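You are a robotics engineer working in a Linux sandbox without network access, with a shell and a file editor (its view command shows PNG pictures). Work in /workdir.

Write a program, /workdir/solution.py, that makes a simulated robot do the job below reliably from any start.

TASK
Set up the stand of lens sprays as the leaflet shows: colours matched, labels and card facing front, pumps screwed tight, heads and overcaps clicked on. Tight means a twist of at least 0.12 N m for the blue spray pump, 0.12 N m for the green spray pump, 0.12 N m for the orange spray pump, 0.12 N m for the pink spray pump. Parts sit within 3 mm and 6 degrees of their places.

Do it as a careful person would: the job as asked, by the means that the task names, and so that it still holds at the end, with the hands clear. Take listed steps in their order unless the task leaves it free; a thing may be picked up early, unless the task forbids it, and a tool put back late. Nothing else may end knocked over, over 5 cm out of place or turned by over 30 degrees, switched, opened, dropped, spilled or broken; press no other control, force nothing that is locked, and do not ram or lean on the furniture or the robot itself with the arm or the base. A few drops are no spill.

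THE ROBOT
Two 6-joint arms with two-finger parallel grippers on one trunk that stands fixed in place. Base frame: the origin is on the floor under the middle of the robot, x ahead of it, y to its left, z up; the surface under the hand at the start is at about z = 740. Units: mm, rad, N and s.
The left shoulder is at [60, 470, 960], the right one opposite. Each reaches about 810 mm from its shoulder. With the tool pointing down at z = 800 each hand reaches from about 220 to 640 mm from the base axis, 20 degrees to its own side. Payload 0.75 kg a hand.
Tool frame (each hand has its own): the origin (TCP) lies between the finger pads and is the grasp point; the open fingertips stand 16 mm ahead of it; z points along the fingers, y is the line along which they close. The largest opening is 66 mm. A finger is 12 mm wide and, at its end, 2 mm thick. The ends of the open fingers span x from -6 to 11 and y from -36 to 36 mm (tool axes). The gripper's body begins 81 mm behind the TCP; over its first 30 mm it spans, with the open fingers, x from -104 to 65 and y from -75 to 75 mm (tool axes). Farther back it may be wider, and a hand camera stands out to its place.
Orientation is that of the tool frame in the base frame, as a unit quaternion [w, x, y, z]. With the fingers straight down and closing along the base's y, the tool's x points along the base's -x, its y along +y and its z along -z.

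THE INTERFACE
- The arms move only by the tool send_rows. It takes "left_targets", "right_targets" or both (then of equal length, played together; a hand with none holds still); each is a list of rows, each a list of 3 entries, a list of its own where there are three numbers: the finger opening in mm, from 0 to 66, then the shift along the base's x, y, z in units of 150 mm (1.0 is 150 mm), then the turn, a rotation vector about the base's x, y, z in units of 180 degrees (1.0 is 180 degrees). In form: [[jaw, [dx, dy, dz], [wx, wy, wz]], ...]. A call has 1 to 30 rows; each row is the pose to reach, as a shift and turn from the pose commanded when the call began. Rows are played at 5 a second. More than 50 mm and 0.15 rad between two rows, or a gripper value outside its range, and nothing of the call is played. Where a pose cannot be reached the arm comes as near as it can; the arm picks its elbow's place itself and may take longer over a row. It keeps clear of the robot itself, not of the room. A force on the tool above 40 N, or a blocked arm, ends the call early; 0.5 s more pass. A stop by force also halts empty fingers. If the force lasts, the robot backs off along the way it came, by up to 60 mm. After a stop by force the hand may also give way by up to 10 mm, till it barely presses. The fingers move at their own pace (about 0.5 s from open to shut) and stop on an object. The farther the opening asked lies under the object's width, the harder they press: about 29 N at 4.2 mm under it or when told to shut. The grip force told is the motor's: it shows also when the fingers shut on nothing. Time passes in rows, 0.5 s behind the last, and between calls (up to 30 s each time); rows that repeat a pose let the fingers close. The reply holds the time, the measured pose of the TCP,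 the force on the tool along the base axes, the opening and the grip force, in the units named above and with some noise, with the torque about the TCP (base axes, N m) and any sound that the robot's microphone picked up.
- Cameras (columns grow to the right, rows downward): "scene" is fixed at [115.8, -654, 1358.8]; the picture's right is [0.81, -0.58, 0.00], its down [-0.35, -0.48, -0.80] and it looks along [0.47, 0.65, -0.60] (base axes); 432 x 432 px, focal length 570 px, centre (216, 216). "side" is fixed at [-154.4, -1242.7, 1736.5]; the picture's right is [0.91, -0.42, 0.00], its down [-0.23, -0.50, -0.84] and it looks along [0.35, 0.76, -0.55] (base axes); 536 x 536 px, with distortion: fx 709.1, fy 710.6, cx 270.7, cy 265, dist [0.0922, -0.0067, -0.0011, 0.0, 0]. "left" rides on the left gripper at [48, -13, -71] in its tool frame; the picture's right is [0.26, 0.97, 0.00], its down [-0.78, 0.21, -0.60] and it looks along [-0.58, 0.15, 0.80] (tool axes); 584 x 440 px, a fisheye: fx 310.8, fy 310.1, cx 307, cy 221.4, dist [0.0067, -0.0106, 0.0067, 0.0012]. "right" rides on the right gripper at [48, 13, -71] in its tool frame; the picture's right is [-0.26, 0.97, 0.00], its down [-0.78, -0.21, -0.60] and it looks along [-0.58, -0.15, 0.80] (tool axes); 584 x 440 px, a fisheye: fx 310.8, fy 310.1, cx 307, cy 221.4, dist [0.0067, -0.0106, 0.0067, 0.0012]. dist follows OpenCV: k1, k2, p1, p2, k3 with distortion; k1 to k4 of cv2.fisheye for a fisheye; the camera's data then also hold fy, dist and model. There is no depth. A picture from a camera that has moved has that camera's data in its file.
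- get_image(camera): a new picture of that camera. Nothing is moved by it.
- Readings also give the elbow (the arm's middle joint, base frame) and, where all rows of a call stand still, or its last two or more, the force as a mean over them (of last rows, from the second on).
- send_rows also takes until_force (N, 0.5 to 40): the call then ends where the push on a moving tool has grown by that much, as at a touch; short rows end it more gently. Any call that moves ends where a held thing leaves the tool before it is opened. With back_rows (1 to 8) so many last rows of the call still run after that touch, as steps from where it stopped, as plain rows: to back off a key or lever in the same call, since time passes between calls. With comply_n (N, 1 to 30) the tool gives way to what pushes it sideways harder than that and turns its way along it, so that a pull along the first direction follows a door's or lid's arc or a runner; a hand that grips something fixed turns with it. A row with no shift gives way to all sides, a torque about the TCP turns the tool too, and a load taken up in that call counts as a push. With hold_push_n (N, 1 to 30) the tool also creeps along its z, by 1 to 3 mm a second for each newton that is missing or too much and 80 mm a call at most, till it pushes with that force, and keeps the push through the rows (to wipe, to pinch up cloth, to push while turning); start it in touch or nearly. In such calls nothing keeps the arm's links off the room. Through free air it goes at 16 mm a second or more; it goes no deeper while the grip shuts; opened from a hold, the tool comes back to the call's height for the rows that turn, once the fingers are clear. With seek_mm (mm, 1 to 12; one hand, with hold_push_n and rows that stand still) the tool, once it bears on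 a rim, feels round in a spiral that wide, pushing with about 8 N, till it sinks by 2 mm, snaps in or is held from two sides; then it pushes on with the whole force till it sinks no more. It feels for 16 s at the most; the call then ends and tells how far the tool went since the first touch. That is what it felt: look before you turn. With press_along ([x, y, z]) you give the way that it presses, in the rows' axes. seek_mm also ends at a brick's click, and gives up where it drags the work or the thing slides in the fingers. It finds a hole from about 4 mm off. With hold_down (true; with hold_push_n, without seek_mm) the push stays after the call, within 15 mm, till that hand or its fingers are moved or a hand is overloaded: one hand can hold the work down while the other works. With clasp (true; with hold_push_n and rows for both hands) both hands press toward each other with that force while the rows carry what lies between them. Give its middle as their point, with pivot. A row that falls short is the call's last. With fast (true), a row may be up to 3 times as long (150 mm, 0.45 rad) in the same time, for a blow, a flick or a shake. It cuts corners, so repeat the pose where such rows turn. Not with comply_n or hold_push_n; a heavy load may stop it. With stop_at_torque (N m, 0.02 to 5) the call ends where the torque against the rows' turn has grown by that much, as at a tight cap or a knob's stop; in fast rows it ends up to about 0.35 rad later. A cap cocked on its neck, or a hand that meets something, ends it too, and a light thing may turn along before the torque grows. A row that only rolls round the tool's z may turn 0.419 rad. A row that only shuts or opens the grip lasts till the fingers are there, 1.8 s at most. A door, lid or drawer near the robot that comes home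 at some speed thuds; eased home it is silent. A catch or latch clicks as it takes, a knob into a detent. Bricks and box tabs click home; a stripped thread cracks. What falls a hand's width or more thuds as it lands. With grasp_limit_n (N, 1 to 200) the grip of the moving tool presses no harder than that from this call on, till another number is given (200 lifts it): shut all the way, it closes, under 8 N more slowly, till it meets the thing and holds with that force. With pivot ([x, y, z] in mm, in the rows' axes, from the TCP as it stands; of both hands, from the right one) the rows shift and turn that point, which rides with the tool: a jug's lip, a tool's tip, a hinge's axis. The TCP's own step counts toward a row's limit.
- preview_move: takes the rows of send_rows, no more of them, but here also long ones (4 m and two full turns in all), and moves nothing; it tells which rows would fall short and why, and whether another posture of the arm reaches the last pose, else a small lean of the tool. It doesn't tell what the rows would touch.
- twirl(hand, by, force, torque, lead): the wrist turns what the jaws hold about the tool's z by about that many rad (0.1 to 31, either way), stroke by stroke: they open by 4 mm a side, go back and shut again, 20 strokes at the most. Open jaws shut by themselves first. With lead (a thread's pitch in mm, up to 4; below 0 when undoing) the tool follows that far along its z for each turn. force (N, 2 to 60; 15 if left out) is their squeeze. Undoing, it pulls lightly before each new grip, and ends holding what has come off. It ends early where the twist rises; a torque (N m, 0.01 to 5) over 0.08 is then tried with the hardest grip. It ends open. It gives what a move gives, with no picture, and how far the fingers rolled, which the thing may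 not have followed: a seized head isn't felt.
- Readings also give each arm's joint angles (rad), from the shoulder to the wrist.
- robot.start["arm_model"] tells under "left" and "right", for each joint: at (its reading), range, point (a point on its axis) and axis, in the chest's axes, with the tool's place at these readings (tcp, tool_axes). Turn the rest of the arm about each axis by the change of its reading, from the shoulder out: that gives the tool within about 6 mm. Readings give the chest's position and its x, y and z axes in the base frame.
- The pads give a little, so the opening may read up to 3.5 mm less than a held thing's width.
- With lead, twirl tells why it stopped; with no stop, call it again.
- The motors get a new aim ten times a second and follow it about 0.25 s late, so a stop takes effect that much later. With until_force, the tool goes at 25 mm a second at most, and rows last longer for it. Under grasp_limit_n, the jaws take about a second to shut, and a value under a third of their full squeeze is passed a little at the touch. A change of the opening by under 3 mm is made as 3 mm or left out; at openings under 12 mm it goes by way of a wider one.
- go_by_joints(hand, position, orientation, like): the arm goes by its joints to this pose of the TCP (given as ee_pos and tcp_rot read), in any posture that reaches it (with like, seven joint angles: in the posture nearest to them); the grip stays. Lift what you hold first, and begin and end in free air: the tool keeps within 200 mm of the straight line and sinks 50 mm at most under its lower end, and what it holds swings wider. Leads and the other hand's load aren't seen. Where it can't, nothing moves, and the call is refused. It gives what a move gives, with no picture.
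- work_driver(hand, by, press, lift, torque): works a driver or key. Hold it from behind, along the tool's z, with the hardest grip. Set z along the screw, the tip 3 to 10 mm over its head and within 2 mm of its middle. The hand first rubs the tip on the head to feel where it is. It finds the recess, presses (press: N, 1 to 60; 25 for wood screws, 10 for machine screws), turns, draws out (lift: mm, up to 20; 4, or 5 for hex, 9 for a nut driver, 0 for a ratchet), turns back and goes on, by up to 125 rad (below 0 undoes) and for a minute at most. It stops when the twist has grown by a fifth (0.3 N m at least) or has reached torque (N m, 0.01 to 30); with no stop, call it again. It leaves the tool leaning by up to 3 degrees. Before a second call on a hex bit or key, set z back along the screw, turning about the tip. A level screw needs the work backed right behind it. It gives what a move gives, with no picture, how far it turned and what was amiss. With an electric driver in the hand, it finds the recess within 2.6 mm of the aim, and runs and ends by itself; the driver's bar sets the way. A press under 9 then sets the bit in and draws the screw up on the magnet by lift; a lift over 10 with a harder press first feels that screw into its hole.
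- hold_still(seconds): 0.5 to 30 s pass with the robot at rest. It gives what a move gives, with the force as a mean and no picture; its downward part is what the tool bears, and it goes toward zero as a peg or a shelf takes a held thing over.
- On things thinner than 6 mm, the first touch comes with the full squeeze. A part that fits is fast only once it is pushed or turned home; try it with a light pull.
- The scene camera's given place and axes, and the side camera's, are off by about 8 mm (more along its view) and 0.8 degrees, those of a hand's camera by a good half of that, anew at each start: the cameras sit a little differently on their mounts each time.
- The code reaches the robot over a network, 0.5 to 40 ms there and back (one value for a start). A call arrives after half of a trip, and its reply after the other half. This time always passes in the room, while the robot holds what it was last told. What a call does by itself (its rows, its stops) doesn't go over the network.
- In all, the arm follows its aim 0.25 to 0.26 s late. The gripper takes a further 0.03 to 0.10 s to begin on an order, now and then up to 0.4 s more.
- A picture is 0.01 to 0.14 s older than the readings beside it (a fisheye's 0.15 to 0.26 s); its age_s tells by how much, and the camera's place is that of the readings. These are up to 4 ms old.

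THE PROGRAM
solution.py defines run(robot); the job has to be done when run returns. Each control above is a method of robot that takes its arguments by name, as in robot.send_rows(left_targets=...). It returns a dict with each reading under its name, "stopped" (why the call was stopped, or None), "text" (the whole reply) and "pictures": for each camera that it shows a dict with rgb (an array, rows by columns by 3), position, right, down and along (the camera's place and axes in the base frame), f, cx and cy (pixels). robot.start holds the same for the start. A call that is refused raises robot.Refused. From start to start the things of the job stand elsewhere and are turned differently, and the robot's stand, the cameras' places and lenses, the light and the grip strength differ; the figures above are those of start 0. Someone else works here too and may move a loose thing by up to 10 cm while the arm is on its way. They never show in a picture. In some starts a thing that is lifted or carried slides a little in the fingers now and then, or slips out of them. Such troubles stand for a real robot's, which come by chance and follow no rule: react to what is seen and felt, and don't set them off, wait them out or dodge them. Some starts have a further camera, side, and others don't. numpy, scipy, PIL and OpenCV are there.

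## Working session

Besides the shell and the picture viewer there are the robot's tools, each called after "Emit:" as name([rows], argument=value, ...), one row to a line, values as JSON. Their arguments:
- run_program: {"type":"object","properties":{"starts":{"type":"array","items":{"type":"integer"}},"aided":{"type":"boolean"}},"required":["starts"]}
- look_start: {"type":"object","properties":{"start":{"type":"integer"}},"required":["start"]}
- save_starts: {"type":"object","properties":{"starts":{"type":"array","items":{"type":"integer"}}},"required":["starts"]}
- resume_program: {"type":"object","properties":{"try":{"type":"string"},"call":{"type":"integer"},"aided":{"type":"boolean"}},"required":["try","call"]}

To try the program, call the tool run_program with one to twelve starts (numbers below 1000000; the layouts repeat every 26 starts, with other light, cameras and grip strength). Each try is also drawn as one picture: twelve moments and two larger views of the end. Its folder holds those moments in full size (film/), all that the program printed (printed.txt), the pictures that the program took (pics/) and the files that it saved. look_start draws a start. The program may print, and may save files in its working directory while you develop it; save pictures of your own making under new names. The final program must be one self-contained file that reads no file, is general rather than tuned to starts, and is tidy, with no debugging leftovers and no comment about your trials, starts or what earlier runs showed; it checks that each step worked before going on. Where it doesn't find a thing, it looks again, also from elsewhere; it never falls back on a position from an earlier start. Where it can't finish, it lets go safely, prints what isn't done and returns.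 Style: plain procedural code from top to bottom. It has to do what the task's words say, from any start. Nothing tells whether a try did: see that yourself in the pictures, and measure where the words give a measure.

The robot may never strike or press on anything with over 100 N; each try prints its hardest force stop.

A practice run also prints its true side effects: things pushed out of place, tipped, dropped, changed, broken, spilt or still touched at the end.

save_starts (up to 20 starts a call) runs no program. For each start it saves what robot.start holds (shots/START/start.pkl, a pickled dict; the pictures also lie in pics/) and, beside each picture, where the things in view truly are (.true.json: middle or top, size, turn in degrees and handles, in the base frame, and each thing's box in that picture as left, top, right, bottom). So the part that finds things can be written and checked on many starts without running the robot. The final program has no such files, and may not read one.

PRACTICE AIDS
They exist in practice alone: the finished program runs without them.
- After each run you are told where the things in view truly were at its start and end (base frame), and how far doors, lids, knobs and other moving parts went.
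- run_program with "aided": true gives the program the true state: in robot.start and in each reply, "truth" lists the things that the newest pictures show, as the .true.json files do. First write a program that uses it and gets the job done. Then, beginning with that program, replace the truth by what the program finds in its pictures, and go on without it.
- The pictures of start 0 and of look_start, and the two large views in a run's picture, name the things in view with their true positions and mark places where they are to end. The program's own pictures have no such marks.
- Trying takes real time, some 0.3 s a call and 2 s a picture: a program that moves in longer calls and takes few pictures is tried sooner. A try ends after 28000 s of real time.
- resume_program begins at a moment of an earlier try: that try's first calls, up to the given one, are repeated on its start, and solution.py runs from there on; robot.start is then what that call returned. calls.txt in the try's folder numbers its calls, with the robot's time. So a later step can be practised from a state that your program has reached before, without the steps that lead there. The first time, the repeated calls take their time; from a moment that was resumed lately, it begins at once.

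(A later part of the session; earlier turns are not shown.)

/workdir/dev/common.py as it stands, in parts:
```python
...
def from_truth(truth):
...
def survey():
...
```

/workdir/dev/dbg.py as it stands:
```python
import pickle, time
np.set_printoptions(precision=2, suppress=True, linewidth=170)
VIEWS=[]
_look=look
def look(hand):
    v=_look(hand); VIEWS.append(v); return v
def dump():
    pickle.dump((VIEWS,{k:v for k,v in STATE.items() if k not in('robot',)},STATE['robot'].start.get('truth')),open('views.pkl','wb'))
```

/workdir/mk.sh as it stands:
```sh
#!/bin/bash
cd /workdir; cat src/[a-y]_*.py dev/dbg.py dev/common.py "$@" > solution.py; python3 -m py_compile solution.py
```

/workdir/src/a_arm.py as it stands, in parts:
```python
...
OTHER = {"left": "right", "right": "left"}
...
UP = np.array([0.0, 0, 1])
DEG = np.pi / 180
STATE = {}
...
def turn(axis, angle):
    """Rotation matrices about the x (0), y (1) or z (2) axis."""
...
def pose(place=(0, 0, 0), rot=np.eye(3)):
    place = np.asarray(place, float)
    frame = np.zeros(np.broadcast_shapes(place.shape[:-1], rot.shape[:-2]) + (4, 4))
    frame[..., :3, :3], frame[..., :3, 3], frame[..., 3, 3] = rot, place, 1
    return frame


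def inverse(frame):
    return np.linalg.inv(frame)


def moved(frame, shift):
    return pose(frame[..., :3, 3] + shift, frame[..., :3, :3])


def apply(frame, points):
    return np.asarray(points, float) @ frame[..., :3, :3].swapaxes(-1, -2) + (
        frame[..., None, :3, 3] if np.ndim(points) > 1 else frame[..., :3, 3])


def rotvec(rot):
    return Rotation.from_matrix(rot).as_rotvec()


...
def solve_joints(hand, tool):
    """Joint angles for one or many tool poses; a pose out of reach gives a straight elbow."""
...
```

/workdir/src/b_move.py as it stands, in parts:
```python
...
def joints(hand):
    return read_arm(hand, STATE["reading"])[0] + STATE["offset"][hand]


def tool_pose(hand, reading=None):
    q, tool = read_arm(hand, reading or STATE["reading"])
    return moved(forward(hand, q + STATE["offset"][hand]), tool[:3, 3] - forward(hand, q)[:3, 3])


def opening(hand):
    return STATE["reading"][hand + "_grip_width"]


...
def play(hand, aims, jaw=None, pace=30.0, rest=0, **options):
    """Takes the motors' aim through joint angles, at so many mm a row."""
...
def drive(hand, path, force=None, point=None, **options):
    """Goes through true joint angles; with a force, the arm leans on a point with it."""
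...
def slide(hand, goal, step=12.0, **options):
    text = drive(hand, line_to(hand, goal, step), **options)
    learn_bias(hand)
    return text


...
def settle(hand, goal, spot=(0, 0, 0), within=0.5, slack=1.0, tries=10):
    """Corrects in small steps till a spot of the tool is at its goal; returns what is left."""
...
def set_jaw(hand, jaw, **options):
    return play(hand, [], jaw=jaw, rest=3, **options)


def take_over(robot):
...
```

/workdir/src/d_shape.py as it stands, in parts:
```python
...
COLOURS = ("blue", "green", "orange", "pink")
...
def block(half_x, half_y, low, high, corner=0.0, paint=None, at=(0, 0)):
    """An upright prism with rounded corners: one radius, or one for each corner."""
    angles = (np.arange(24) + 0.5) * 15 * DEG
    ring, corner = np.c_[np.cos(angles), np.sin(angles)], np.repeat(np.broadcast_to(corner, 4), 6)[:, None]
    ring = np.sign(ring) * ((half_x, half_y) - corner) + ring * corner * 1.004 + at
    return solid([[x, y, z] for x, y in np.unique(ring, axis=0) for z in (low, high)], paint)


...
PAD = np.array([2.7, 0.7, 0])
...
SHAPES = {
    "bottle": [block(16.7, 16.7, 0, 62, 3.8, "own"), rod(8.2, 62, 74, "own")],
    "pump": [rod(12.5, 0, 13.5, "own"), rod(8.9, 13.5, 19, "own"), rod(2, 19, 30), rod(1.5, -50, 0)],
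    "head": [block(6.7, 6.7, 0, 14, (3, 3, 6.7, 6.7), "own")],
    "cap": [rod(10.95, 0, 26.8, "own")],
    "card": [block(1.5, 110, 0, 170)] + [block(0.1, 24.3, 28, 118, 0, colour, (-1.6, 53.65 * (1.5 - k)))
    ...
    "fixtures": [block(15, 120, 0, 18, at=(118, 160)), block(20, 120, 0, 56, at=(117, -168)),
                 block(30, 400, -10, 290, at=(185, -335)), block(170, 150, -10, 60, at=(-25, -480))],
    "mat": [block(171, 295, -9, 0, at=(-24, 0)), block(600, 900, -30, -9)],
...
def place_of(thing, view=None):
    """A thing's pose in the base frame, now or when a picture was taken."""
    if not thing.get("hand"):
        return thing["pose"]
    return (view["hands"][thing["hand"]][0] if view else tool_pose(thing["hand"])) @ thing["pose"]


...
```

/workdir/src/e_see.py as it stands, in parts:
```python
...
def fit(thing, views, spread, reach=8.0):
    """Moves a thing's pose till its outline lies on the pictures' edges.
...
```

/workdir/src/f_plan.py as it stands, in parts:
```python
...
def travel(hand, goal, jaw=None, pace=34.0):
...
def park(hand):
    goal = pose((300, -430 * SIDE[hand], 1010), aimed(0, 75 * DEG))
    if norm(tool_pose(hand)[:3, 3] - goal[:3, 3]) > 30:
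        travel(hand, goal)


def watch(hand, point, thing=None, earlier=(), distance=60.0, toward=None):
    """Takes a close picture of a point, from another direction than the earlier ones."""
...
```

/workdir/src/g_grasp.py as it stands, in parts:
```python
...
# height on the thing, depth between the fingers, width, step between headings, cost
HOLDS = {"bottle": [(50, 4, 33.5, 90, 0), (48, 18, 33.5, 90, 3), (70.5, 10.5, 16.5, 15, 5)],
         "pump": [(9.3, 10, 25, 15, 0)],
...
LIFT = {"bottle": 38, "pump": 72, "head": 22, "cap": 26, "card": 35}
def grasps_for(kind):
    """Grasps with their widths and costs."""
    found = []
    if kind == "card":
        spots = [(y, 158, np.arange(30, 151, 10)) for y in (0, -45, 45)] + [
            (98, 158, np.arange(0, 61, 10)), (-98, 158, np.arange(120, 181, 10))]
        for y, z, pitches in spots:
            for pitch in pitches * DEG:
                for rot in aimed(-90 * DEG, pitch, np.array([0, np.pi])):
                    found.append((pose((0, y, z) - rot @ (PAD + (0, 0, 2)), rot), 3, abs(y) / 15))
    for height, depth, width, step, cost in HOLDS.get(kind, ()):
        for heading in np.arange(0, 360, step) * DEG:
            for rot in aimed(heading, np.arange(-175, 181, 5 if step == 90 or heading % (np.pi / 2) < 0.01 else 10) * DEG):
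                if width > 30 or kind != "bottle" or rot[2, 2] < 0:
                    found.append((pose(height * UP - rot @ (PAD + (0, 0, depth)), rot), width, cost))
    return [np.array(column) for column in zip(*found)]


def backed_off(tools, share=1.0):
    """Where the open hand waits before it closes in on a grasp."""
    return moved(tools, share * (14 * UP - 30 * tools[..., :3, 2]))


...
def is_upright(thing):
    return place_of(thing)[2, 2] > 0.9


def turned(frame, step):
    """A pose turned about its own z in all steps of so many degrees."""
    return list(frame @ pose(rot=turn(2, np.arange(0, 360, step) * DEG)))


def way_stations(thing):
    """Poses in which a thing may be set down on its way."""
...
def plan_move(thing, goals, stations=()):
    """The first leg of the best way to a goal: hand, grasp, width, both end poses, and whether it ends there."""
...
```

View /tmp/m.png

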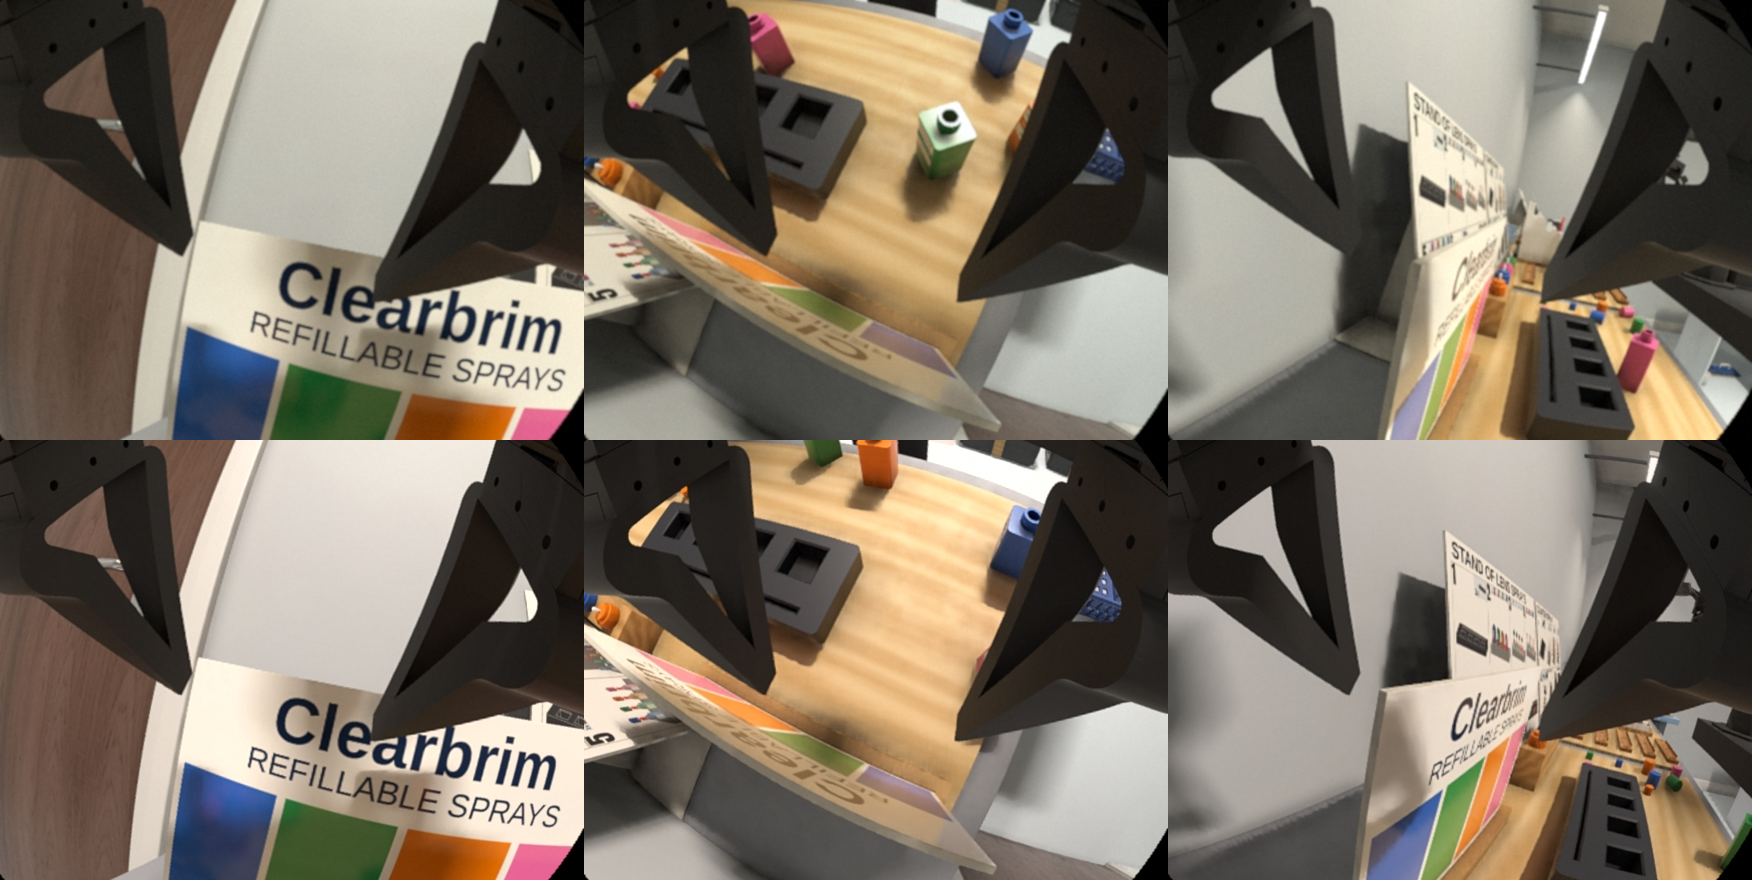

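View /tmp/n.png

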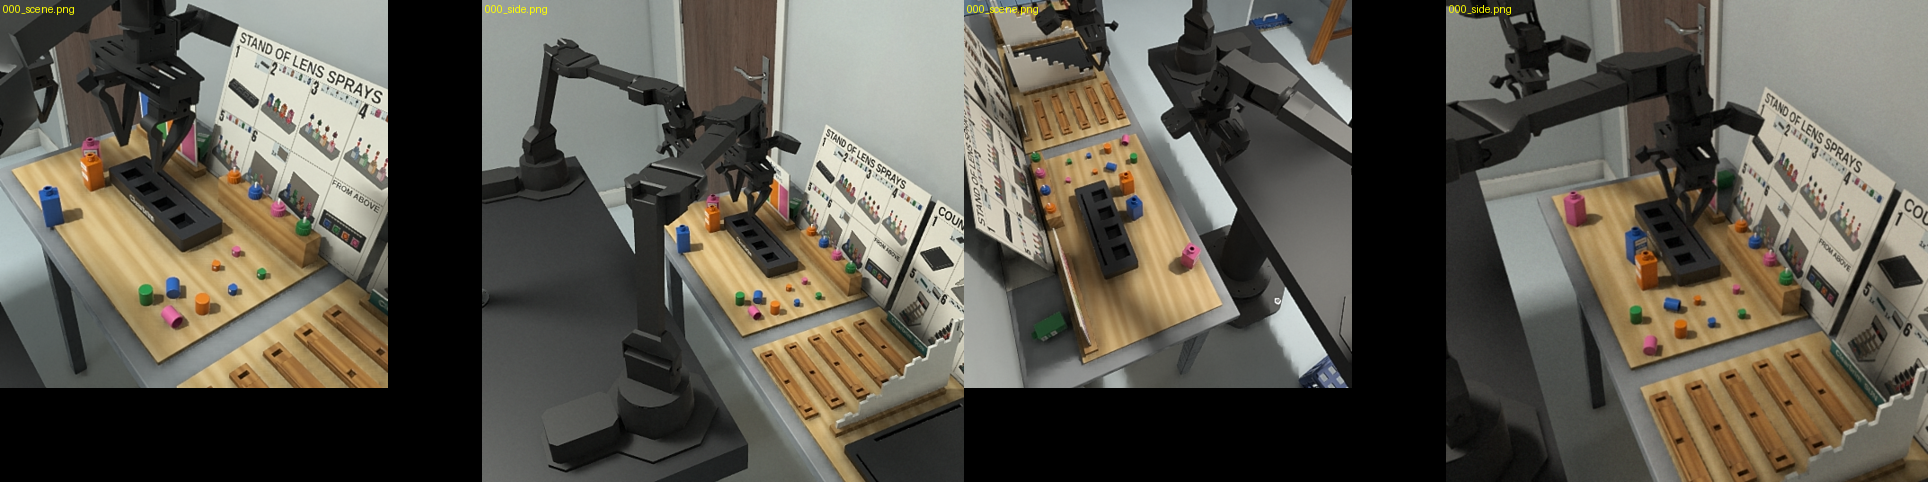

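```bash
cd /workdir && python3 - <<'E'
s=open('src/g_grasp.py').read()
s=s.replace('''    if kind == "card":
        poses = poses
''','')
s=s.replace('(48, 18, 33.5, 90, 3), ','(48, 18, 33.5, 90, 3), (14, 18, 33.5, 90, 5), ')
s=s.replace('(98, 158, np.arange(0, 61, 10)), (-98, 158,','(102, 158, np.arange(0, 61, 10)), (-102, 158,')
open('src/g_grasp.py','w').write(s)
s=open('src/d_shape.py').read()
s=s.replace('block(170, 150, -10, 60, at=(-25, -480))]','block(170, 150, -10, 60, at=(-25, -480)),\n                 block(20, 900, -10, 600, at=(305, 0))]')
open('src/d_shape.py','w').write(s)
E
cat > src/h_ops.py <<'E'
# ---------------------------------------------------------------- taking and setting down

def middle_of(thing):
    return apply(place_of(thing), SHAPES[thing["kind"]][0]["middle"])


def has_heading(thing):
    return thing["kind"] not in ("pump", "cap") or not is_upright(thing)


def fit_resting(thing, views, wide=4.0):
    return fit(thing, views, [wide, wide, 1.0, 0, 0.03 * (thing["kind"] == "card"), 0.04 * wide * has_heading(thing)], 2 * wide)


def grip(hand, force):
    play(hand, [], jaw=0, rest=7, grasp_limit_n=force)
    return opening(hand)


def take(thing, plan, force):
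    hand, kind = plan["hand"], thing["kind"]
    park(OTHER[hand])
    jaw = min(plan["width"] + (26 if plan["askew"] else 12), 66)
    travel(hand, backed_off(place_of(thing) @ plan["take"], 1.3), jaw=jaw)
    views = [look(hand)]
    b = thing["pose"]
    note("hover fit", fit_resting(thing, views), thing["pose"][:3, 3] - b[:3, 3], thing["doubt"][:3])
    slide(hand, backed_off(place_of(thing) @ plan["take"], 0.35), pace=12, rest=1)
    views.append(look(hand))
    b = thing["pose"]
    note("near fit", fit_resting(thing, views, 2), thing["pose"][:3, 3] - b[:3, 3], thing["doubt"][:3])
    goal = place_of(thing) @ plan["take"]
    slide(hand, moved(goal, 3 * UP), pace=6)
    note("settle", settle(hand, goal, PAD + (0, 0, 10), within=0.9, slack=0.8))
    width = grip(hand, force)
    thing.update(pose=inverse(tool_pose(hand)) @ place_of(thing), hand=hand)
    note("width", width, STATE["reading"][hand + "_gripper_force"], "in hand", thing["pose"][:3, 3] - inverse(plan["grasp"])[:3, 3])
    centre_in_hand(thing, plan)
    slide(hand, moved(tool_pose(hand), LIFT[kind] * UP), step=6, pace=8, rest=1)
    fit_held(thing, [look(hand)])


def centre_in_hand(thing, plan):
    """The closing fingers centre a thing between them and square it to their faces."""
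    nominal, now = inverse(plan["grasp"]), thing["pose"]
    contact = apply(plan["grasp"], PAD + (0, 0, 8))
    rot = turn(1, rotvec(now[:3, :3] @ nominal[:3, :3].T)[1]) @ nominal[:3, :3]
    thing["pose"] = pose(apply(now, contact) * (1, 0, 1) + (0, PAD[1], 0) - rot @ contact, rot)


def fit_held(thing, views):
    b = thing["pose"]
    result = fit(thing, views, [1.5, 0.4, 1.5, 0.015, 0.05, 0.015], 4)
    note("held fit", result, STATE["dbg"][0][:3], STATE["dbg"][0][3:6] / DEG, thing["doubt"] * [1, 1, 1, 57, 57, 57])
    return result


def lower(hand, goal, spot, step=2.0, lead=7.0):
    """Lowers a spot of the tool along the plumb line to its goal; returns how far above that it bears on something."""
    target, side = apply(goal, spot), np.zeros(3)
    aim = apply(tool_pose(hand), spot)[2] - target[2]
    while True:
        miss = apply(tool_pose(hand), spot) - target
        r = STATE["reading"]
        note("   lower", round(aim, 1), miss, r[hand + "_wrist_force"], heard())
        if miss[2] < 0.3 or miss[2] - aim > lead:
            return miss[2]
        aim, side = aim - step, np.clip(side - 0.5 * miss * (1, 1, 0), -3, 3)
        drive(hand, [solve_joints(hand, moved(goal, side + aim * UP))], pace=step)


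def heard():
    return "".join(line for line in STATE["reading"]["text"].split("\n") if "sound" in line.lower() or "click" in line.lower())


def press(hand, spot, forces):
    for force in forces:
        tool = tool_pose(hand)
        drive(hand, [joints(hand)], force=-force * UP, point=apply(tool, spot), pace=3, rest=2)
        note("   press", force, apply(tool_pose(hand), spot), STATE["reading"][hand + "_mean force"], heard())


def let_go(thing, width):
    hand = thing["hand"]
    drive(hand, [joints(hand)], pace=4)
    thing.update(pose=place_of(thing), hand=None)
    set_jaw(hand, width + 10)
    slide(hand, backed_off(tool_pose(hand), 1.2), pace=8, rest=1)
E
cat >> dev/dbg.py <<'E'
def note(*a):
    print('%4d'%len(VIEWS),*[str(x).replace('np.float64','').replace('np.int64','') if not isinstance(x,float) else round(x,2) for x in a])
_call=call
TEXTS=[]
def call(name,**k):
    r=_call(name,**k); TEXTS.append((name,r['text'])); return r
_dump=dump
def dump():
    _dump(); pickle.dump(TEXTS,open('texts.pkl','wb'))
E
cat >> dev/common.py <<'E'
def aided_world(robot):
    take_over(robot)
    views=survey()
    tr={}
    for r in [robot.start]+[call('get_image',camera='scene')]:
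        for t in r['truth']: tr[t['name']]=t
    th=STATE['things']=from_truth(tr.values())
    for k,t in th.items():
        if k[0] in('fixtures','mat'): continue
        fit(t,views,[4,4,3,0,0.03*(k[0]=='card'),0.2*has_heading(t)])
    for k in('fixtures','mat'): th[k,None]['pose']=th['stand',None]['pose']
    return th
def truth(*names):
    r=call('get_image',camera='scene')
    for t in r['truth']:
        if any(n in t['name'] for n in names): note('TRUE',t['name'],t['centre'],t['yaw'],t['tilt'],t['foot_top_z'])
def seat(col): return STATE['things']['stand',None]['pose']@pose((-14,90-60*COLOURS.index(col),6))
E
cat > dev/e5.py <<'E'
def hover(thing,goal,h,base=None,second=True):
    hand=thing['hand']
    travel(hand,moved(goal@inverse(thing['pose']),(h+12)*UP))
    vs=[look(hand)]
    slide(hand,moved(goal@inverse(thing['pose']),(h+4)*UP),pace=5,rest=1); vs.append(look(hand))
    fit_held(thing,vs)
    if base:
        b=base['pose']; note('base own',fit_resting(base,vs,1.5),base['pose'][:3,3]-b[:3,3],base['doubt'][:3])
    if second:
        v=watch(OTHER[hand],goal[:3,3]+(h+5)*UP,thing,vs[-1:],distance=60)
        if v:
            vs.append(v); fit_held(thing,vs)
            if base: b=base['pose']; note('base both',fit_resting(base,vs,1.5),base['pose'][:3,3]-b[:3,3],base['doubt'][:3])
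    return vs
def run(robot):
  try:
    th=aided_world(robot); col='orange'
    b=th['bottle',col]
    while True:
        p=plan_move(b,[seat(col)],way_stations(b)); note('plan',STATE['dbg']); h=p['hand']
        take(b,p,20)
        goal=p['goal']; H=24 if p['last'] else 2
        hover(b,goal,H,th['stand',None] if p['last'] else None,False)
        if p['last']: goal=seat(col)
        T=goal@inverse(b['pose']); spot=b['pose'][:3,3]
        note('settle',settle(h,moved(T,(H+2)*UP),spot))
        lower(h,moved(T,-6*UP),spot,3)
        let_go(b,p['width']); v=look(h); p0=b['pose']; note('after',fit_resting(b,[v]),b['pose'][:3,3]-p0[:3,3],(inverse(seat(col))@b['pose'])[:3,3]); truth(col+' atom')
        if p['last']: break
    u=th['pump',col]
    p=plan_move(u,turned(b['pose']@pose((0,0,63)),15)); note('plan',STATE['dbg']); h=p['hand']
    take(u,p,20)
    hover(u,p['goal'],62,b)
    goal=pose(apply(b['pose'],[0,0,63]),p['goal'][:3,:3]); T=goal@inverse(u['pose'])
    note('settle',settle(h,moved(T,64*UP),apply(u['pose'],[0,0,-50])))
    lower(h,moved(T,16*UP),u['pose'][:3,3],8,12)
    vs=[look(h),look(OTHER[h])]; fit_held(u,vs); T=goal@inverse(u['pose'])
    note('settle',settle(h,moved(T,13*UP),u['pose'][:3,3]))
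    lower(h,T,u['pose'][:3,3],2)
    look(OTHER[h]); truth(col+' spray p')
    let_go(u,25); look(h); look(OTHER[h]); truth(col+' spray p')
  finally: dump()
E
./mk.sh dev/e5.py
```

```text
(no output)
```

Emit:
run_program(starts=[2], aided=true)

```text
start 2: the program ran to its end; ended at 175 s after 137 calls; force stops 0; side effects: none; picture: runs/008_start2/film.png
truly, at the start (base frame, mm): blue atomiser bottle middle [365.0, 283.0, 786.0], turned 0.0 degrees; green atomiser bottle middle [292.0, 37.0, 786.0], turned -28.0 degrees; orange atomiser bottle middle [311.0, 121.0, 786.0], turned 6.0 degrees; pink atomiser bottle middle [482.0, 304.0, 786.0], turned 22.0 degrees; header card middle [590.0, 180.0, 835.0], turned -90.0 degrees; blue spray pump middle [588.0, -115.0, 795.0], turned -90.0 degrees; blue spray head middle [443.0, -235.0, 756.0], turned -90.0 degrees; blue overcap middle [383.0, -170.0, 762.0], turned -90.0 degrees; green spray pump middle [588.0, -235.0, 795.0], turned -90.0 degrees; green spray head middle [503.0, -235.0, 756.0], turned -90.0 degrees; green overcap middle [337.0, -186.0, 760.0], turned 117.0 degrees; orange spray pump middle [588.0, -55.0, 795.0], turned -90.0 degrees; orange spray head middle [458.0, -179.0, 756.0], turned 2.0 degrees; orange overcap middle [383.0, -235.0, 762.0], turned -90.0 degrees; pink spray pump middle [588.0, -175.0, 795.0], turned -90.0 degrees; pink spray head middle [503.0, -170.0, 756.0], turned -90.0 degrees
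truly, at the end (base frame, mm): blue atomiser bottle middle [365.0, 283.0, 786.0], turned 0.0 degrees; green atomiser bottle middle [292.0, 37.0, 786.0], turned -28.0 degrees; orange atomiser bottle middle [460.0, -10.0, 796.0], turned -90.0 degrees; pink atomiser bottle middle [482.0, 304.0, 786.0], turned 22.0 degrees; header card middle [589.0, 180.0, 835.0], turned -90.0 degrees; blue spray pump middle [588.0, -115.0, 795.0], turned -90.0 degrees; blue spray head middle [443.0, -235.0, 756.0], turned -90.0 degrees; blue overcap middle [383.0, -170.0, 762.0], turned -90.0 degrees; green spray pump middle [588.0, -235.0, 795.0], turned -90.0 degrees; green spray head middle [503.0, -235.0, 756.0], turned -90.0 degrees; green overcap middle [336.0, -187.0, 760.0], turned -153.0 degrees; orange spray pump middle [460.0, -10.0, 817.0], turned -40.0 degrees; orange spray head middle [458.0, -179.0, 756.0], turned 2.0 degrees; orange overcap middle [383.0, -235.0, 762.0], turned -90.0 degrees; pink spray pump middle [588.0, -175.0, 795.0], turned -90.0 degrees; pink spray head middle [503.0, -170.0, 756.0], turned -90.0 degrees
ower 14.6 [-0.34 -0.04 14.68] [3.0, -3.1, 2.7] 
  27    lower 11.6 [ 0.02 -0.07 11.75] [-7.6, 7.0, 2.2] 
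  27    lower 8.6 [-0.11  0.14  8.51] [-2.2, 3.8, 3.8] 
  27    lower 5.6 [-0.07 -0.13  8.58] [-7.0, 7.6, 5.2] 
  27    lower 2.6 [ 1.34 -0.95  8.53] [0.8, 1.0, 10.0] 
  27    lower -0.4 [ 1.62 -1.41  8.29] [3.9, 0.5, 12.8] 
  28 after ((0.9855072463768116), (68)) [-0.57  2.16  1.06] [0.92 0.9  3.46]
  28 TRUE orange atomiser bottle [460.0, -10.0, 796.0] -90.0 0 [759.0, 833.0]
  28 plan ([('right', (25), [([45.0, 55.0], '', 1.9), ([90.0, 56.0], '', 0.8)])], (0))
  29 hover fit ((0.875), (35)) [-0.38  0.92  0.3 ] [1.   0.94 0.8 ]
  30 near fit ((0.4588235294117647), (39)) [-0.29 -0.2   0.23] [0.8  0.72 0.74]
  30 settle [ 0.42 -0.41  0.28]
  30 width 24.1 19.1 in hand [-0.19 -0.58 -0.25]
  31 held fit ((0.47368421052631576), (27)) [0.9  0.13 0.1 ] [-0.03 -0.47 -0.01] [0.56 0.32 1.05 0.81 2.14 0.83]
  33 held fit ((0.6666666666666666), (76)) [ 0.14 -0.   -1.02] [ 0.22 -2.1  -0.18] [0.43 0.27 0.63 0.72 1.33 0.8 ]
  33 base own ((1.0), (55)) [-0.59 -2.86 -0.29] [0.35 0.66 0.77]
  34 held fit ((0.5632911392405063), (89)) [-0.3  -0.16  0.61] [ 0.17 -1.06 -0.15] [0.39 0.26 0.43 0.72 1.32 0.8 ]
  34 base both ((1.0), (55)) [-0.1  -0.51  0.32] [0.35 0.64 0.76]
  34 settle [-0.38 -0.02 -0.03]
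  34    lower 48.0 [ 0.66 -0.59 48.03] [-8.8, -7.3, -0.1] 
  34    lower 40.0 [ 0.83 -0.53 43.61] [-3.3, -3.8, 6.0] 
  34    lower 32.0 [ 0.58  4.35 42.85] [0.9, 0.5, 9.5] 
  34    lower 24.0 [ 0.3   7.96 41.82] [2.9, 4.3, 13.5] 
  36 held fit ((0.39603960396039606), (40)) [-0.44  0.09  0.38] [-0.02  1.66  0.01] [0.51 0.29 0.51 0.78 2.23 0.82]
  36 settle [-2.23 -1.41 -2.79]
  36    lower 15.8 [ 2.23  1.41 15.79] [-5.9, -4.8, 0.5] 
  36    lower 13.8 [-1.71 -1.29  8.73] [10.7, 9.3, -3.7] 
  36    lower 11.8 [-1.08 -0.74  8.72] [1.2, 0.1, -4.1] 
  36    lower 9.8 [ 0.84  1.07 10.76] [-9.5, -7.6, 1.2] 
  36    lower 7.8 [-0.53  0.36  7.54] [3.9, 1.8, 3.9] 
  36    lower 5.8 [-0.58  0.49  7.55] [-5.8, -5.4, 3.4] 
  36    lower 3.8 [-0.38  1.    6.55] [-7.5, -6.2, 0.1] 
  36    lower 1.8 [-0.13  0.34  1.82] [0.8, -0.3, 3.1] 
  36    lower -0.2 [0.16 0.47 1.73] [-3.7, -2.7, 3.1] 
  36    lower -2.2 [0.67 1.38 1.46] [5.0, 4.1, 8.4] 
  36    lower -4.2 [0.56 1.6  1.56] [1.5, 1.8, 7.8] 
  36    lower -6.2 [0.54 1.56 1.47] [3.7, 1.9, 9.5] 
  37 TRUE orange spray pump [460.0, -10.0, 817.0] -40.0 0 [777.0, 857.0]
  39 TRUE orange spray pump [460.0, -10.0, 817.0] -40.0 0 [777.0, 857.0]
```

```bash
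cd /workdir && ls -la . src dev runs && wc -l src/*.py dev/*.py && cat mk.sh
```

```text
.:
total 100
drwxr-xr-x 10 agent agent  4096 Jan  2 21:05 .
drwxr-xr-x 22 root  root   4096 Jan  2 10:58 ..
drwxr-xr-x  2 agent agent  4096 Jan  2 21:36 __pycache__
drwxr-xr-x  2 agent agent  4096 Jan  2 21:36 dev
-rwxr-xr-x  1 agent agent   123 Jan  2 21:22 mk.sh
drwxr-xr-x  2 agent agent  4096 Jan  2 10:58 pics
drwxr-xr-x 12 agent agent  4096 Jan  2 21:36 runs
drwxr-xr-x 28 agent agent  4096 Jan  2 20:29 shots
-rw-r--r--  1 agent agent 57334 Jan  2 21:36 solution.py
drwxr-xr-x  2 agent agent  4096 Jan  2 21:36 src
drwxr-xr-x  3 agent agent  4096 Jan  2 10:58 start0
drwxr-xr-x  2 agent agent  4096 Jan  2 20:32 tools

dev:
total 72
drwxr-xr-x  2 agent agent 4096 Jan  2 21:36 .
drwxr-xr-x 10 agent agent 4096 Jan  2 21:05 ..
-rw-r--r--  1 agent agent 2262 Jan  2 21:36 common.py
-rw-r--r--  1 agent agent  647 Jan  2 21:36 dbg.py
-rw-r--r--  1 agent agent 2071 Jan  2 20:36 e1.py
-rw-r--r--  1 agent agent 1610 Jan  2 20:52 e2.py
-rw-r--r--  1 agent agent 2636 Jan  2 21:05 e3.py
-rw-r--r--  1 agent agent 1228 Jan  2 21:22 e4.py
-rw-r--r--  1 agent agent 2062 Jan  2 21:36 e5.py
-rw-r--r--  1 agent agent 1068 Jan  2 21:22 fake.py
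-rw-r--r--  1 agent agent 1424 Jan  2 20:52 fitf.py
-rw-r--r--  1 agent agent 2356 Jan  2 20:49 fitk.py
-rw-r--r--  1 agent agent 2744 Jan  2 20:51 fitk2.py
-rw-r--r--  1 agent agent 1630 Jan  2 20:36 k.py
-rw-r--r--  1 agent agent 2564 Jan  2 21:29 lib.py
-rw-r--r--  1 agent agent 1507 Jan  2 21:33 plantest.py
-rw-r--r--  1 agent agent 4365 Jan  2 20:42 sfm.py

runs:
total 48
drwxr-xr-x 12 agent agent 4096 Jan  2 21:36 .
drwxr-xr-x 10 agent agent 4096 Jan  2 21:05 ..
drwxr-xr-x  4 agent agent 4096 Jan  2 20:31 003_start0
drwxr-xr-x  4 agent agent 4096 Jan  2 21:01 004_start0
drwxr-xr-x  4 agent agent 4096 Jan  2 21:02 004_start14
drwxr-xr-x  4 agent agent 4096 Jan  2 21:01 004_start2
drwxr-xr-x  4 agent agent 4096 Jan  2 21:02 004_start24
drwxr-xr-x  4 agent agent 4096 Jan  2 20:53 005_start2
drwxr-xr-x  4 agent agent 4096 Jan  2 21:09 006_start2
drwxr-xr-x  4 agent agent 4096 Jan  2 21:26 007_start2
drwxr-xr-x  4 agent agent 4096 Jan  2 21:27 007_start24
drwxr-xr-x  4 agent agent 4096 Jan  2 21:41 008_start2

src:
total 72
drwxr-xr-x  2 agent agent 4096 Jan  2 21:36 .
drwxr-xr-x 10 agent agent 4096 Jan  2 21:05 ..
-rw-r--r--  1 agent agent 4822 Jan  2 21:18 a_arm.py
-rw-r--r--  1 agent agent 7146 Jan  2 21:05 b_move.py
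-rw-r--r--  1 agent agent 9158 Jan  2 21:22 c_cam.py
-rw-r--r--  1 agent agent 5138 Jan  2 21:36 d_shape.py
-rw-r--r--  1 agent agent 7799 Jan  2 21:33 e_see.py
-rw-r--r--  1 agent agent 7186 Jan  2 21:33 f_plan.py
-rw-r--r--  1 agent agent 7337 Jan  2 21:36 g_grasp.py
-rw-r--r--  1 agent agent 3777 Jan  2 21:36 h_ops.py
  137 src/a_arm.py
  166 src/b_move.py
  175 src/c_cam.py
   99 src/d_shape.py
  129 src/e_see.py
  134 src/f_plan.py
  134 src/g_grasp.py
   88 src/h_ops.py
   44 dev/common.py
   17 dev/dbg.py
   38 dev/e1.py
   27 dev/e2.py
   37 dev/e3.py
   28 dev/e4.py
   42 dev/e5.py
   18 dev/fake.py
   28 dev/fitf.py
   44 dev/fitk.py
   43 dev/fitk2.py
   30 dev/k.py
   42 dev/lib.py
   19 dev/plantest.py
   75 dev/sfm.py
 1594 total
#!/bin/bash
cd /workdir; cat src/[a-y]_*.py dev/dbg.py dev/common.py "$@" > solution.py; python3 -m py_compile solution.py
```

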